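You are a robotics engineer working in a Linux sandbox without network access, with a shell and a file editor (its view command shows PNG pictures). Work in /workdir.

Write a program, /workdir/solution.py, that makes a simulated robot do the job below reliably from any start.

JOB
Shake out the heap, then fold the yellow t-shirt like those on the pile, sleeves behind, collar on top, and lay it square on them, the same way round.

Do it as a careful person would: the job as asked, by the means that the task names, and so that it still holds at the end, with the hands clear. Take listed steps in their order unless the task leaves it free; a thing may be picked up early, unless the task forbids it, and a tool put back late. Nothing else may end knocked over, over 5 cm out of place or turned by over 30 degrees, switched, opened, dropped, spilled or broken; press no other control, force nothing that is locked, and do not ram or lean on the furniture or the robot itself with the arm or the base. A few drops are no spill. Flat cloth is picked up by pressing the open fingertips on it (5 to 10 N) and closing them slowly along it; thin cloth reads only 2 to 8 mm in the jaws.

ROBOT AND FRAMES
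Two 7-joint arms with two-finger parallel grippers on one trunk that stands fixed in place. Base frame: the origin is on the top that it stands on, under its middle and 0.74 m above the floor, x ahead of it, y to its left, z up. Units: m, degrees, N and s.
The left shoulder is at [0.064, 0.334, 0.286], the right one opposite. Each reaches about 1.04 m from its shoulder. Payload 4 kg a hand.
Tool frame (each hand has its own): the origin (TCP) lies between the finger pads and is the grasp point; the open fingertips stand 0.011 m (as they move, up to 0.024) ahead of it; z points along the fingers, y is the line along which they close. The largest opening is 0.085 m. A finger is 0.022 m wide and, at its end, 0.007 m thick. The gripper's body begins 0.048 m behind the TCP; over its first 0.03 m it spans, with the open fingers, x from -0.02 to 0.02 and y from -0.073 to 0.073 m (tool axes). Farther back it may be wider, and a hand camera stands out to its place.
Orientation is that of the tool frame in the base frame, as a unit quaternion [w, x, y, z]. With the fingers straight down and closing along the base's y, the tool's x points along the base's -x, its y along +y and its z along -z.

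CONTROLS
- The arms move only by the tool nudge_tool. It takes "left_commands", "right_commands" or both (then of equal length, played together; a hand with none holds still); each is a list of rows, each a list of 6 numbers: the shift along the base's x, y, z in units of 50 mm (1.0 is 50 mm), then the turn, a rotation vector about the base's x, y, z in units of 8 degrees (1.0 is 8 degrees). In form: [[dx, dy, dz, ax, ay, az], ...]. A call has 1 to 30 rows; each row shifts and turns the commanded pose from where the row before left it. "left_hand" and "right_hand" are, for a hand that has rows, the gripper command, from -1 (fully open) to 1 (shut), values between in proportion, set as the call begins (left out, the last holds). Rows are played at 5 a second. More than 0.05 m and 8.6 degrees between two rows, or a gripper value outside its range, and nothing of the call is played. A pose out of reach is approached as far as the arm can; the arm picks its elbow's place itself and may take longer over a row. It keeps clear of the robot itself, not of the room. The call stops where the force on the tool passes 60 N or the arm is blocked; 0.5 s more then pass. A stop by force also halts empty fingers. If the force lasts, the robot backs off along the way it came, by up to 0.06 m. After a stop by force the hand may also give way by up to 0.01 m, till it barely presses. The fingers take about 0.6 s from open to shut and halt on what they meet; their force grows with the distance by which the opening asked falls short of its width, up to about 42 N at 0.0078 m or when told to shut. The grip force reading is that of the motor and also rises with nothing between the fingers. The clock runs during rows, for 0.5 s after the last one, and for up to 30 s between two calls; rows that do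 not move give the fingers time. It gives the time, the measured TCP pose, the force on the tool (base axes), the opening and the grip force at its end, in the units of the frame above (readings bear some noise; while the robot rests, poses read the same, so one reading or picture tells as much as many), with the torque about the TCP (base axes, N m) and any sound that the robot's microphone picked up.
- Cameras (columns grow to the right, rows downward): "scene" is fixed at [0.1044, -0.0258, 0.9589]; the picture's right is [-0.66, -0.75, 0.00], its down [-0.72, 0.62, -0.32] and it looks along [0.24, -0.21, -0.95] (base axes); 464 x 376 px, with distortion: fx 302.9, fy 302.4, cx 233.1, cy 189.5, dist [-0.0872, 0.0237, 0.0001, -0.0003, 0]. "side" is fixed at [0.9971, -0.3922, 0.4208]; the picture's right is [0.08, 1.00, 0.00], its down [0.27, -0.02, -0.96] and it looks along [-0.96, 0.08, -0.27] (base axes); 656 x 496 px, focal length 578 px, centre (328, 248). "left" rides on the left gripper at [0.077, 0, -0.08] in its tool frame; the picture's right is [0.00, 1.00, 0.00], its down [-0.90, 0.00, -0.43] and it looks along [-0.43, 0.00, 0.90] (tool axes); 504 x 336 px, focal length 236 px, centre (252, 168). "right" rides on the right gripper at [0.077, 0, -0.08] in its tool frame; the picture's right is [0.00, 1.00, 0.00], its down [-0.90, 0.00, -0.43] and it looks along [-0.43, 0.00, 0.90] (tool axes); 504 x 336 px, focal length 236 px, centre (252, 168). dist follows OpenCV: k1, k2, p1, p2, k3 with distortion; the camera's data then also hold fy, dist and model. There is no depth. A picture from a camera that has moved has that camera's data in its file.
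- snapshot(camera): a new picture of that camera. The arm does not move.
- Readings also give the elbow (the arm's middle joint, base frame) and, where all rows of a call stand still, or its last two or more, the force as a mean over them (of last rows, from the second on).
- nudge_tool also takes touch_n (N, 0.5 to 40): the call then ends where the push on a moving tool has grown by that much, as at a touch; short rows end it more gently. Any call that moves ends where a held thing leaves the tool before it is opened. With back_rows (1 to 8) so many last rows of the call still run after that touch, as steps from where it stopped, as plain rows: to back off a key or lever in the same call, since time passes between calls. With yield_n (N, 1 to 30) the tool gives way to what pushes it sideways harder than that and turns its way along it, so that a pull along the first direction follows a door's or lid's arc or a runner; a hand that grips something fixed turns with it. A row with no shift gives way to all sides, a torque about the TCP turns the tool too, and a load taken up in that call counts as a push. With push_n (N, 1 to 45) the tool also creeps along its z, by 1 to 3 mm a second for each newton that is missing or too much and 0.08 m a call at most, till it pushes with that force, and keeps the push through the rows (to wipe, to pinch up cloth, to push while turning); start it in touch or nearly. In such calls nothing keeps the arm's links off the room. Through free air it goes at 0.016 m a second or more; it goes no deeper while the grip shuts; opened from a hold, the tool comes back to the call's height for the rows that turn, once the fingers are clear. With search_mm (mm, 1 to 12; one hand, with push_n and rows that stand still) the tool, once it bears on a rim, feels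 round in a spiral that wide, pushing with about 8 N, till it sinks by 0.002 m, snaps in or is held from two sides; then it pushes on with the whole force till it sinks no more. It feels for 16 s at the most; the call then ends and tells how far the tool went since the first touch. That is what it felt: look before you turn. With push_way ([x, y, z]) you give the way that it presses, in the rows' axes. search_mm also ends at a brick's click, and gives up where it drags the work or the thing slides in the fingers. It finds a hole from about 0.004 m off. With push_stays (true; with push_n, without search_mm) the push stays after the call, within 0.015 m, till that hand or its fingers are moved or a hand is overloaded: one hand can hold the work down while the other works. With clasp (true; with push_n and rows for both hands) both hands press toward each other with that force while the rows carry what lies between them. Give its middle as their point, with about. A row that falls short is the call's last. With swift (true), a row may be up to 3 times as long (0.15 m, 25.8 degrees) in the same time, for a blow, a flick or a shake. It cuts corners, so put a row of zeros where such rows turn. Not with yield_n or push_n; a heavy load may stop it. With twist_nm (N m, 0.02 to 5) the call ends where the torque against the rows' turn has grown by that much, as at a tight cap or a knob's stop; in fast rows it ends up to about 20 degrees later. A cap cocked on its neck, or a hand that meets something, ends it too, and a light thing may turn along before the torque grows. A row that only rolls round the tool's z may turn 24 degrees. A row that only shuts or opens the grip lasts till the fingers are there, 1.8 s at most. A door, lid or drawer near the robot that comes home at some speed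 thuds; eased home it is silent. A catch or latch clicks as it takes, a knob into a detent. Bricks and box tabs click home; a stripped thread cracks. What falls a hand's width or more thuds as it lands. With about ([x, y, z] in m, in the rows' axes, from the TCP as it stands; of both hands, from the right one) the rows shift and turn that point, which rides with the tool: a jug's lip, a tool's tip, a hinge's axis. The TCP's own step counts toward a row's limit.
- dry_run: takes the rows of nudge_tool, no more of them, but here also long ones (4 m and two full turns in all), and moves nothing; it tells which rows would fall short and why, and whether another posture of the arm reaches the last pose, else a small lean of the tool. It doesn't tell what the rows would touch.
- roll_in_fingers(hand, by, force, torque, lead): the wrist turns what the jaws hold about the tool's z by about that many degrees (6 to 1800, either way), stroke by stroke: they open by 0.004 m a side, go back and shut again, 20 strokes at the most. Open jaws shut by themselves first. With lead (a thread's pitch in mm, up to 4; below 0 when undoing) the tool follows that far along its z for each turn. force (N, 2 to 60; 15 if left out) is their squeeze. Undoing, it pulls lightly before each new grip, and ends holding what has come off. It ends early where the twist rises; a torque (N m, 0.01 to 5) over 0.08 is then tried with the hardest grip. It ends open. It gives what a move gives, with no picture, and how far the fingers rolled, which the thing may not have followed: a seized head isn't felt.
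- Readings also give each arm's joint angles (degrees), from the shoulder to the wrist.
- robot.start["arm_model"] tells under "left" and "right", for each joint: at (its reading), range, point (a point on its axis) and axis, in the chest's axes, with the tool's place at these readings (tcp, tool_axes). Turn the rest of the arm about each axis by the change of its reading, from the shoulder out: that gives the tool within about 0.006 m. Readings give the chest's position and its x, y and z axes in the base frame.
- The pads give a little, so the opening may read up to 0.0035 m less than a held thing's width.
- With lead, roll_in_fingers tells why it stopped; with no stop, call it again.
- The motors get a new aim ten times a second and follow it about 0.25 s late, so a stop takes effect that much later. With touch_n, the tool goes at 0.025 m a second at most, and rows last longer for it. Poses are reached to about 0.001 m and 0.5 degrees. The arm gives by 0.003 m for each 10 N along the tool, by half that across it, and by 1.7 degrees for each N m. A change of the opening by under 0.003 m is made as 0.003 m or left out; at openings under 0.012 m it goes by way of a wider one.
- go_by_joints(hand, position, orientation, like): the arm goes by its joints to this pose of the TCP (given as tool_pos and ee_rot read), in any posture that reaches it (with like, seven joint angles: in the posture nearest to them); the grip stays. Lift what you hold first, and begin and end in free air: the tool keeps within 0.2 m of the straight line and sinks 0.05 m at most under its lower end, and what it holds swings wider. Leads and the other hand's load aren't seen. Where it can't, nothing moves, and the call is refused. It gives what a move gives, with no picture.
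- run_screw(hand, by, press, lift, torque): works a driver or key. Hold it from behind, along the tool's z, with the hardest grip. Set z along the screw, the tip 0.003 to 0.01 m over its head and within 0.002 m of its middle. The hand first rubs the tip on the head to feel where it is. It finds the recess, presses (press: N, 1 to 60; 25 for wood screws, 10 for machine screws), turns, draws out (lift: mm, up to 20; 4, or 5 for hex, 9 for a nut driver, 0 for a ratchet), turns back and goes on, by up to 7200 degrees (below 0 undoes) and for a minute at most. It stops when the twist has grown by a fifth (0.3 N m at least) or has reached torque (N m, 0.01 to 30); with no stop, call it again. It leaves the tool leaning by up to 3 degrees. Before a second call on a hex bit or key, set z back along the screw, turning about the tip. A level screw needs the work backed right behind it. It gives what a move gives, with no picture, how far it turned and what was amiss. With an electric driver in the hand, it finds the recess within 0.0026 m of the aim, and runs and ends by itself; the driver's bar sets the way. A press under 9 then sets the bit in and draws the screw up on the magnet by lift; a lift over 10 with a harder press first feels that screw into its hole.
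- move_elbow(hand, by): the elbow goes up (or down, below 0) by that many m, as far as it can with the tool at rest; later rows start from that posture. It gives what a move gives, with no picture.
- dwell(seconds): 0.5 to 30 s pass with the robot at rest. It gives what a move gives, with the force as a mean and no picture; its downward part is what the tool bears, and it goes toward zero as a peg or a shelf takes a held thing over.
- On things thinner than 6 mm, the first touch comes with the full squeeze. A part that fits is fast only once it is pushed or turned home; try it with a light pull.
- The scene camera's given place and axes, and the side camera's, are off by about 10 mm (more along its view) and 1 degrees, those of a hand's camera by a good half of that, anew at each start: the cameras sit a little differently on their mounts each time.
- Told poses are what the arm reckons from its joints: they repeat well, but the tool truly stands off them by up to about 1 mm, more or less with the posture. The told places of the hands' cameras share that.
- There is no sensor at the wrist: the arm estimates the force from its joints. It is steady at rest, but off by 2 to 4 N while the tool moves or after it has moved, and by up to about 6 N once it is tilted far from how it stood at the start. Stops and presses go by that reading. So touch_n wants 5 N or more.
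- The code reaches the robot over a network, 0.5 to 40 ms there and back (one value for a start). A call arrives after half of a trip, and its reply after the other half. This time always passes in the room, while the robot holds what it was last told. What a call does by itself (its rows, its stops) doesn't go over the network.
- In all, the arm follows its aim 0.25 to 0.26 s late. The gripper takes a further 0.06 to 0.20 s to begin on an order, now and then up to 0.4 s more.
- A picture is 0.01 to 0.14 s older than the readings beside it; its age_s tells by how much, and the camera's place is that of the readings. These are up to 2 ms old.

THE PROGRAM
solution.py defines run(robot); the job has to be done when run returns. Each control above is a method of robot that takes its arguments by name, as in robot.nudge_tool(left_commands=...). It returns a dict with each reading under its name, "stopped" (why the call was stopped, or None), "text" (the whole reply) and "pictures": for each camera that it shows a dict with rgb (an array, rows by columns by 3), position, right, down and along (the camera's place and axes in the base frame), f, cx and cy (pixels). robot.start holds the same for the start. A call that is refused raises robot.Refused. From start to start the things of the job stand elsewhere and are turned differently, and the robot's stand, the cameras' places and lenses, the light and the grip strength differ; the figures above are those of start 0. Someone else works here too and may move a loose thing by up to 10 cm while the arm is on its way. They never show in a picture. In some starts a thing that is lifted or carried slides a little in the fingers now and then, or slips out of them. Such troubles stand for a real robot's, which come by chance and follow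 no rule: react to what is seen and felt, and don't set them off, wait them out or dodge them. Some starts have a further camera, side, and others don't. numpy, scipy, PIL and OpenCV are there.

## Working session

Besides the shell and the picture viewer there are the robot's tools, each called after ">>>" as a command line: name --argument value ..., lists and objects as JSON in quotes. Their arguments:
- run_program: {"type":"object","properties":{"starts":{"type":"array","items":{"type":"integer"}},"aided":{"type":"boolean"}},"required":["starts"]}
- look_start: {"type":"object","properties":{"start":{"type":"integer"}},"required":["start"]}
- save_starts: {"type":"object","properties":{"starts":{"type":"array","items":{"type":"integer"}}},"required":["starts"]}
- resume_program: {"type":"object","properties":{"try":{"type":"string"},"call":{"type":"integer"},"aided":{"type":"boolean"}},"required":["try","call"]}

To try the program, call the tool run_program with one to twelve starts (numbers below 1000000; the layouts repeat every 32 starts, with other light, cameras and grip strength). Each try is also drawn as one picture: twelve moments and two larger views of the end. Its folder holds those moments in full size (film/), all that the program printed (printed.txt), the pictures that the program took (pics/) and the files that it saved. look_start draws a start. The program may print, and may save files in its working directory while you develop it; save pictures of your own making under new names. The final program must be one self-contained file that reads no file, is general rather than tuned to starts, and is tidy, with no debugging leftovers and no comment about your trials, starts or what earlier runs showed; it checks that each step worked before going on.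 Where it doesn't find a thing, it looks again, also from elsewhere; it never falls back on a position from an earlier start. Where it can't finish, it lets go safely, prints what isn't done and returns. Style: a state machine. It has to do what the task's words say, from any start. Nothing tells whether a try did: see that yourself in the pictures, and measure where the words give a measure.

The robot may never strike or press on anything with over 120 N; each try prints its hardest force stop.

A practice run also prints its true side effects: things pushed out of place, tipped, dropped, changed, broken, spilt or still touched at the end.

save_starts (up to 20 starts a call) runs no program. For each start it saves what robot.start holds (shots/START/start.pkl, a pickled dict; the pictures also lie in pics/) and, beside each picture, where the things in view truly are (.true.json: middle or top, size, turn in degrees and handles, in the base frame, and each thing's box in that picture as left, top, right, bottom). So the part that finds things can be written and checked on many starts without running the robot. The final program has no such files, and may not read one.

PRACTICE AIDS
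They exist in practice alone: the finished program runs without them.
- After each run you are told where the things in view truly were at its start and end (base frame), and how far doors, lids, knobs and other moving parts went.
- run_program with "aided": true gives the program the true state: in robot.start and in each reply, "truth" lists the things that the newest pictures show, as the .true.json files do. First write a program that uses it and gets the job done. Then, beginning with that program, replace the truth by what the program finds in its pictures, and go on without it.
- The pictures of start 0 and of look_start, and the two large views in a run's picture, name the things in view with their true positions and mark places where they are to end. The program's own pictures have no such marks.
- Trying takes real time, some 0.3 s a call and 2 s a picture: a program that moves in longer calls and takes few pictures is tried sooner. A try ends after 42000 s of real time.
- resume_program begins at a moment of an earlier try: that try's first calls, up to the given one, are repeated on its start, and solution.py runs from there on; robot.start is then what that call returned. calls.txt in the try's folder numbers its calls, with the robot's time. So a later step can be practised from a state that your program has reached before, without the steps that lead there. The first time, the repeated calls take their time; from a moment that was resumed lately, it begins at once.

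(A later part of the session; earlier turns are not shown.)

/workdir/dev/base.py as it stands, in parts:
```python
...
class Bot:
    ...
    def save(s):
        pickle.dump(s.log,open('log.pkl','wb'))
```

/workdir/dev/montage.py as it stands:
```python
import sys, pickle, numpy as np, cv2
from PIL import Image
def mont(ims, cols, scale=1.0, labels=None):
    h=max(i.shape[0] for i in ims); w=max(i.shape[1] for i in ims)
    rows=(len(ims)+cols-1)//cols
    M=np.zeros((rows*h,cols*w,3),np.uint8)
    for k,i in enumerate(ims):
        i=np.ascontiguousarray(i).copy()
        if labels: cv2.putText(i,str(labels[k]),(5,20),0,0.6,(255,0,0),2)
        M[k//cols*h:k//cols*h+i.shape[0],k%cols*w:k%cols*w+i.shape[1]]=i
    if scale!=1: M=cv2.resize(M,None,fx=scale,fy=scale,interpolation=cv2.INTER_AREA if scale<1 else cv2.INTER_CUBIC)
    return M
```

View /workdir/view/a.png

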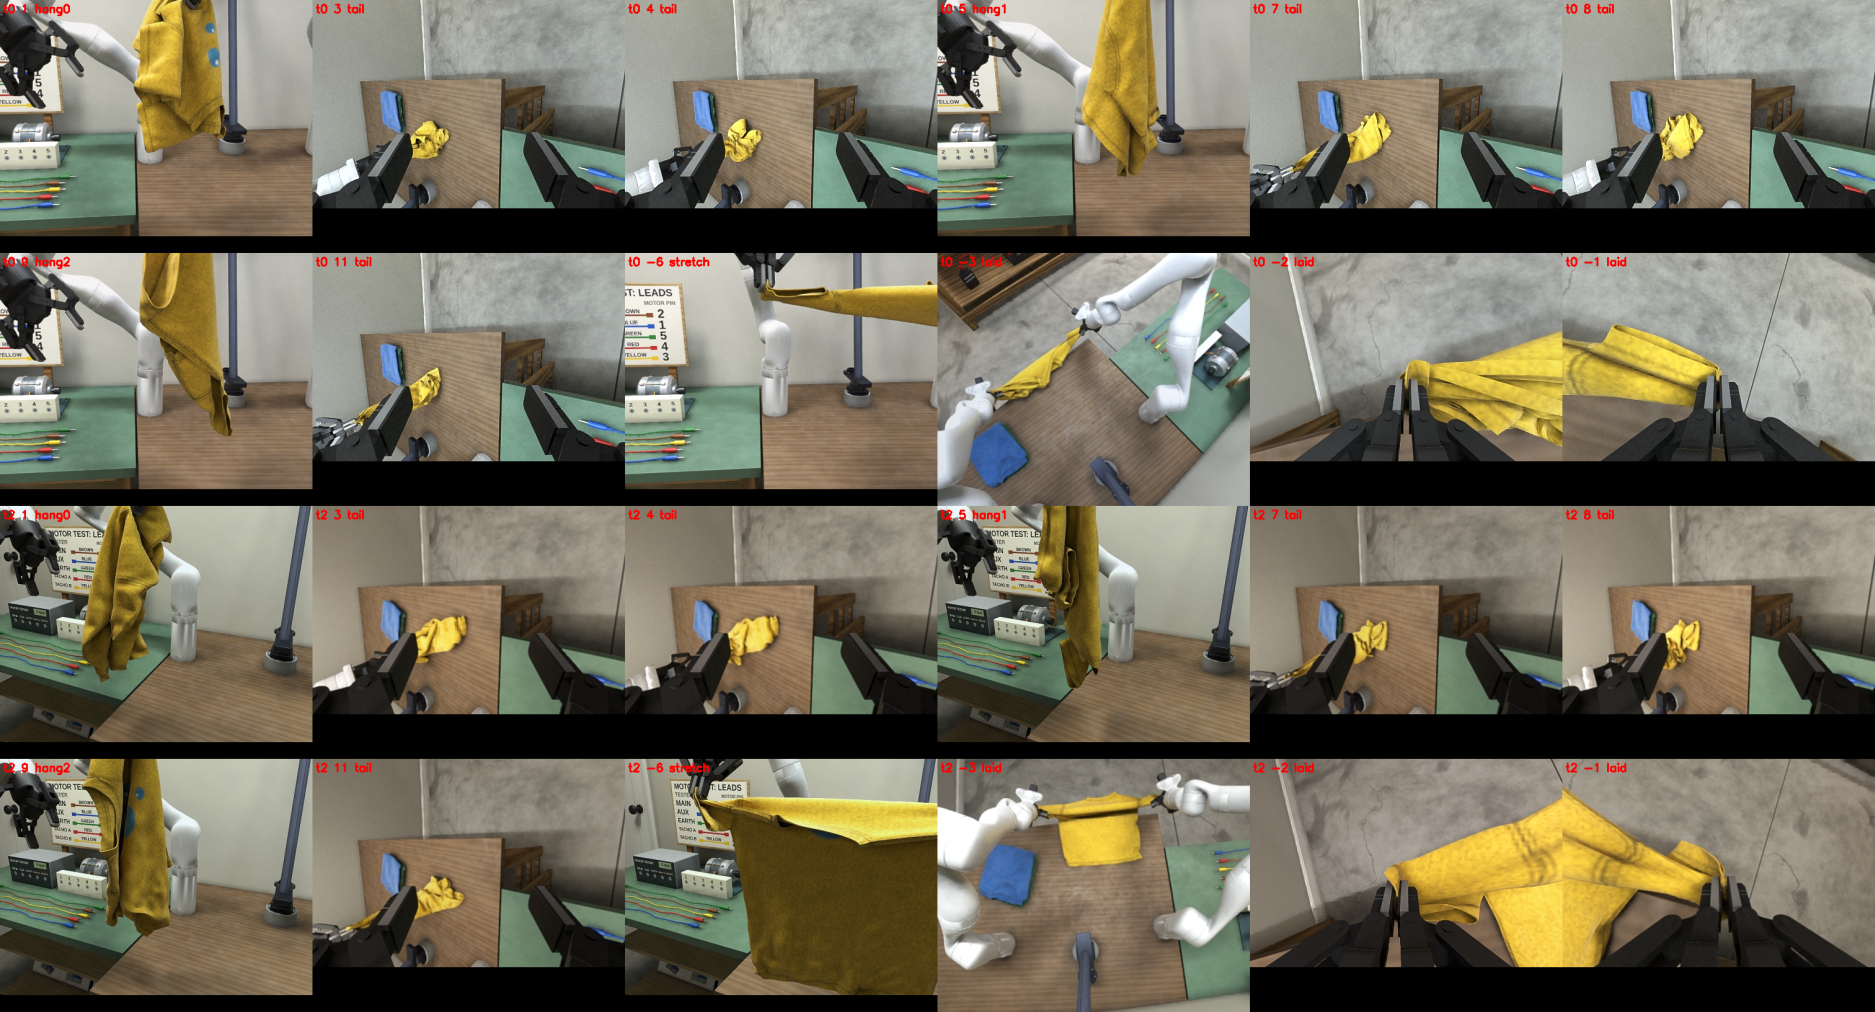

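View /workdir/view/b.png

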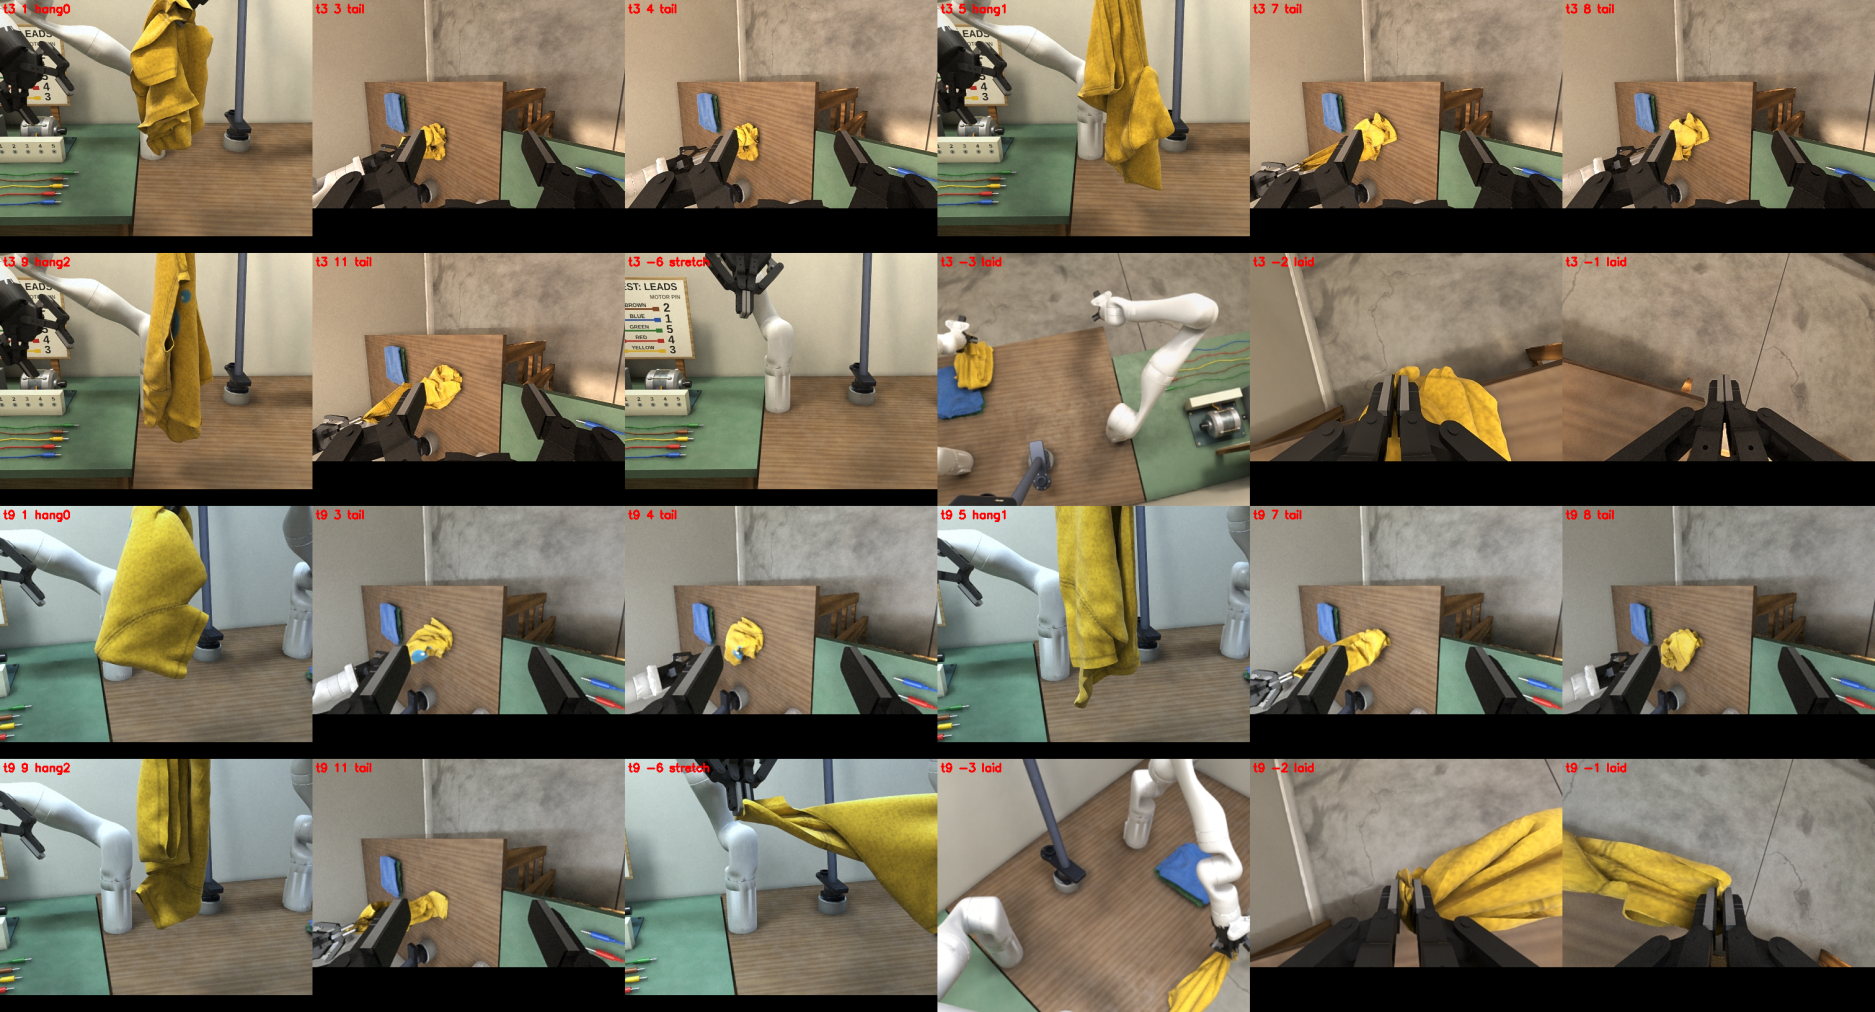

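```bash
cd /workdir; python3 - <<'E'
import sys; sys.path.insert(0,'dev')
from montage import *
L=pickle.load(open('runs/006_start2/log.pkl','rb'))
L0=pickle.load(open('runs/006_start0/log.pkl','rb'))
ims=[L[i][2]['rgb'] for i in (12,14,-4)]+[cv2.resize(L[i][2]['rgb'],None,fx=1.3,fy=1.3,interpolation=cv2.INTER_CUBIC) for i in (-5,-3)]+[L0[9][2]['rgb']]
Image.fromarray(mont(ims,3,1.0)).save('view/a.png')
for s in (0,3,9):
    print(s)
    for l in pickle.load(open(f'runs/006_start{s}/log.pkl','rb')):
        if l[1]=='side' and 'hang' in l[0]:
            t=[t for t in l[3] if 'yellow t' in t['name']][0]; print(l[0],l[4]['left_opening'],t['own_corners'],t['neck'])
E
grep -A2 -E "^3[4-7] " runs/006_start3/log.txt | grep -v "      l"; grep -A2 -E "^3[4-9] |^4[1-3] " runs/006_start2/log.txt | grep "      r"
```

```text
0
hang0 0.0081 [[0.481, -0.362, 0.297], [0.492, -0.303, 0.358], [0.53, -0.373, 0.339], [0.449, -0.351, 0.193]] [0.521, -0.232, 0.256]
hang1 0.004 [[0.41, -0.286, 0.308], [0.46, -0.28, 0.137], [0.479, -0.25, 0.15], [0.486, -0.302, 0.663]] [0.529, -0.324, 0.398]
hang2 0.004 [[0.594, -0.344, 0.402], [0.491, -0.312, 0.654], [0.489, -0.297, 0.642], [0.494, -0.196, 0.138]] [0.495, -0.341, 0.358]
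3
hang0 0.0084 [[0.499, -0.318, 0.235], [0.513, -0.356, 0.302], [0.528, -0.354, 0.395], [0.431, -0.329, 0.242]] [0.486, -0.325, 0.492]
hang1 0.006 [[0.485, -0.299, 0.659], [0.523, -0.29, 0.388], [0.375, -0.252, 0.121], [0.511, -0.198, 0.31]] [0.445, -0.277, 0.19]
hang2 0.0036 [[0.435, -0.262, 0.109], [0.445, -0.21, 0.275], [0.482, -0.307, 0.651], [0.453, -0.325, 0.169]] [0.543, -0.3, 0.425]
9
hang0 0.0099 [[0.535, -0.305, 0.318], [0.506, -0.357, 0.388], [0.447, -0.293, 0.281], [0.553, -0.292, 0.247]] [0.415, -0.333, 0.285]
hang1 0.004 [[0.545, -0.25, 0.252], [0.445, -0.325, 0.128], [0.487, -0.34, 0.256], [0.511, -0.336, 0.587]] [0.449, -0.354, 0.536]
hang2 0.0083 [[0.52, -0.29, 0.352], [0.478, -0.299, 0.668], [0.468, -0.281, 0.678], [0.418, -0.272, 0.177]] [0.4, -0.254, 0.402]
34 move t 48.7 real 2107 stop None
      r [0.329, -0.01, 0.156] [21.0, 5.0, 9.0] 0.0504 [0.5, -2.2, -0.8] [8, 31, -55, 114, 36, 42, -63]
35 grip t 49.8 real 2162 stop None
      r [0.33, -0.009, 0.147] [21.0, 5.0, 9.0] 0.0504 [0.1, -1.5, -1.3] [8, 33, -56, 115, 40, 42, -66]
36 grip t 51.3 real 2223 stop None
      r [0.33, -0.008, 0.143] [21.0, 5.0, 9.0] 0.0 [-0.2, -1.9, -2.1] [7, 34, -58, 115, 43, 42, -68]
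37 move t 53.8 real 2327 stop None
      r [0.55, -0.381, 0.451] [20.0, 30.0, 0.0] 0.0 [-0.3, -1.0, -2.3] [-70, 28, -98, 83, 40, 72, -5]
      r [0.33, -0.21, 0.034] [30.0, 0.0, 0.0] 0.0504 [0.5, 0.8, -0.3] [-10, 41, -47, 133, 63, 32, -58]
      r [0.33, -0.209, 0.027] [30.0, 0.0, 0.0] 0.0504 [-0.2, 0.5, 1.4] [-8, 42, -45, 133, 65, 31, -60]
      r [0.33, -0.208, 0.028] [30.0, -0.0, 0.0] 0.0048 [-0.5, 1.6, 7.3] [-9, 42, -46, 133, 65, 31, -59]
      r [0.55, -0.381, 0.448] [20.0, 30.0, -0.0] 0.0048 [0.8, 1.3, -2.5] [-71, 22, -91, 83, 32, 68, 1]
      r [0.55, -0.38, 0.448] [20.0, 30.0, 0.0] 0.0048 [1.4, 2.9, -3.1] [-71, 23, -91, 83, 32, 68, 1]
      r [0.55, -0.377, 0.448] [20.0, 30.0, 0.0] 0.0048 [1.1, 5.7, -2.6] [-71, 23, -91, 83, 32, 68, 1]
      r [0.55, -0.373, 0.449] [20.0, 30.0, 1.0] 0.0048 [2.0, 11.2, -1.5] [-70, 23, -91, 83, 32, 68, 1]
```

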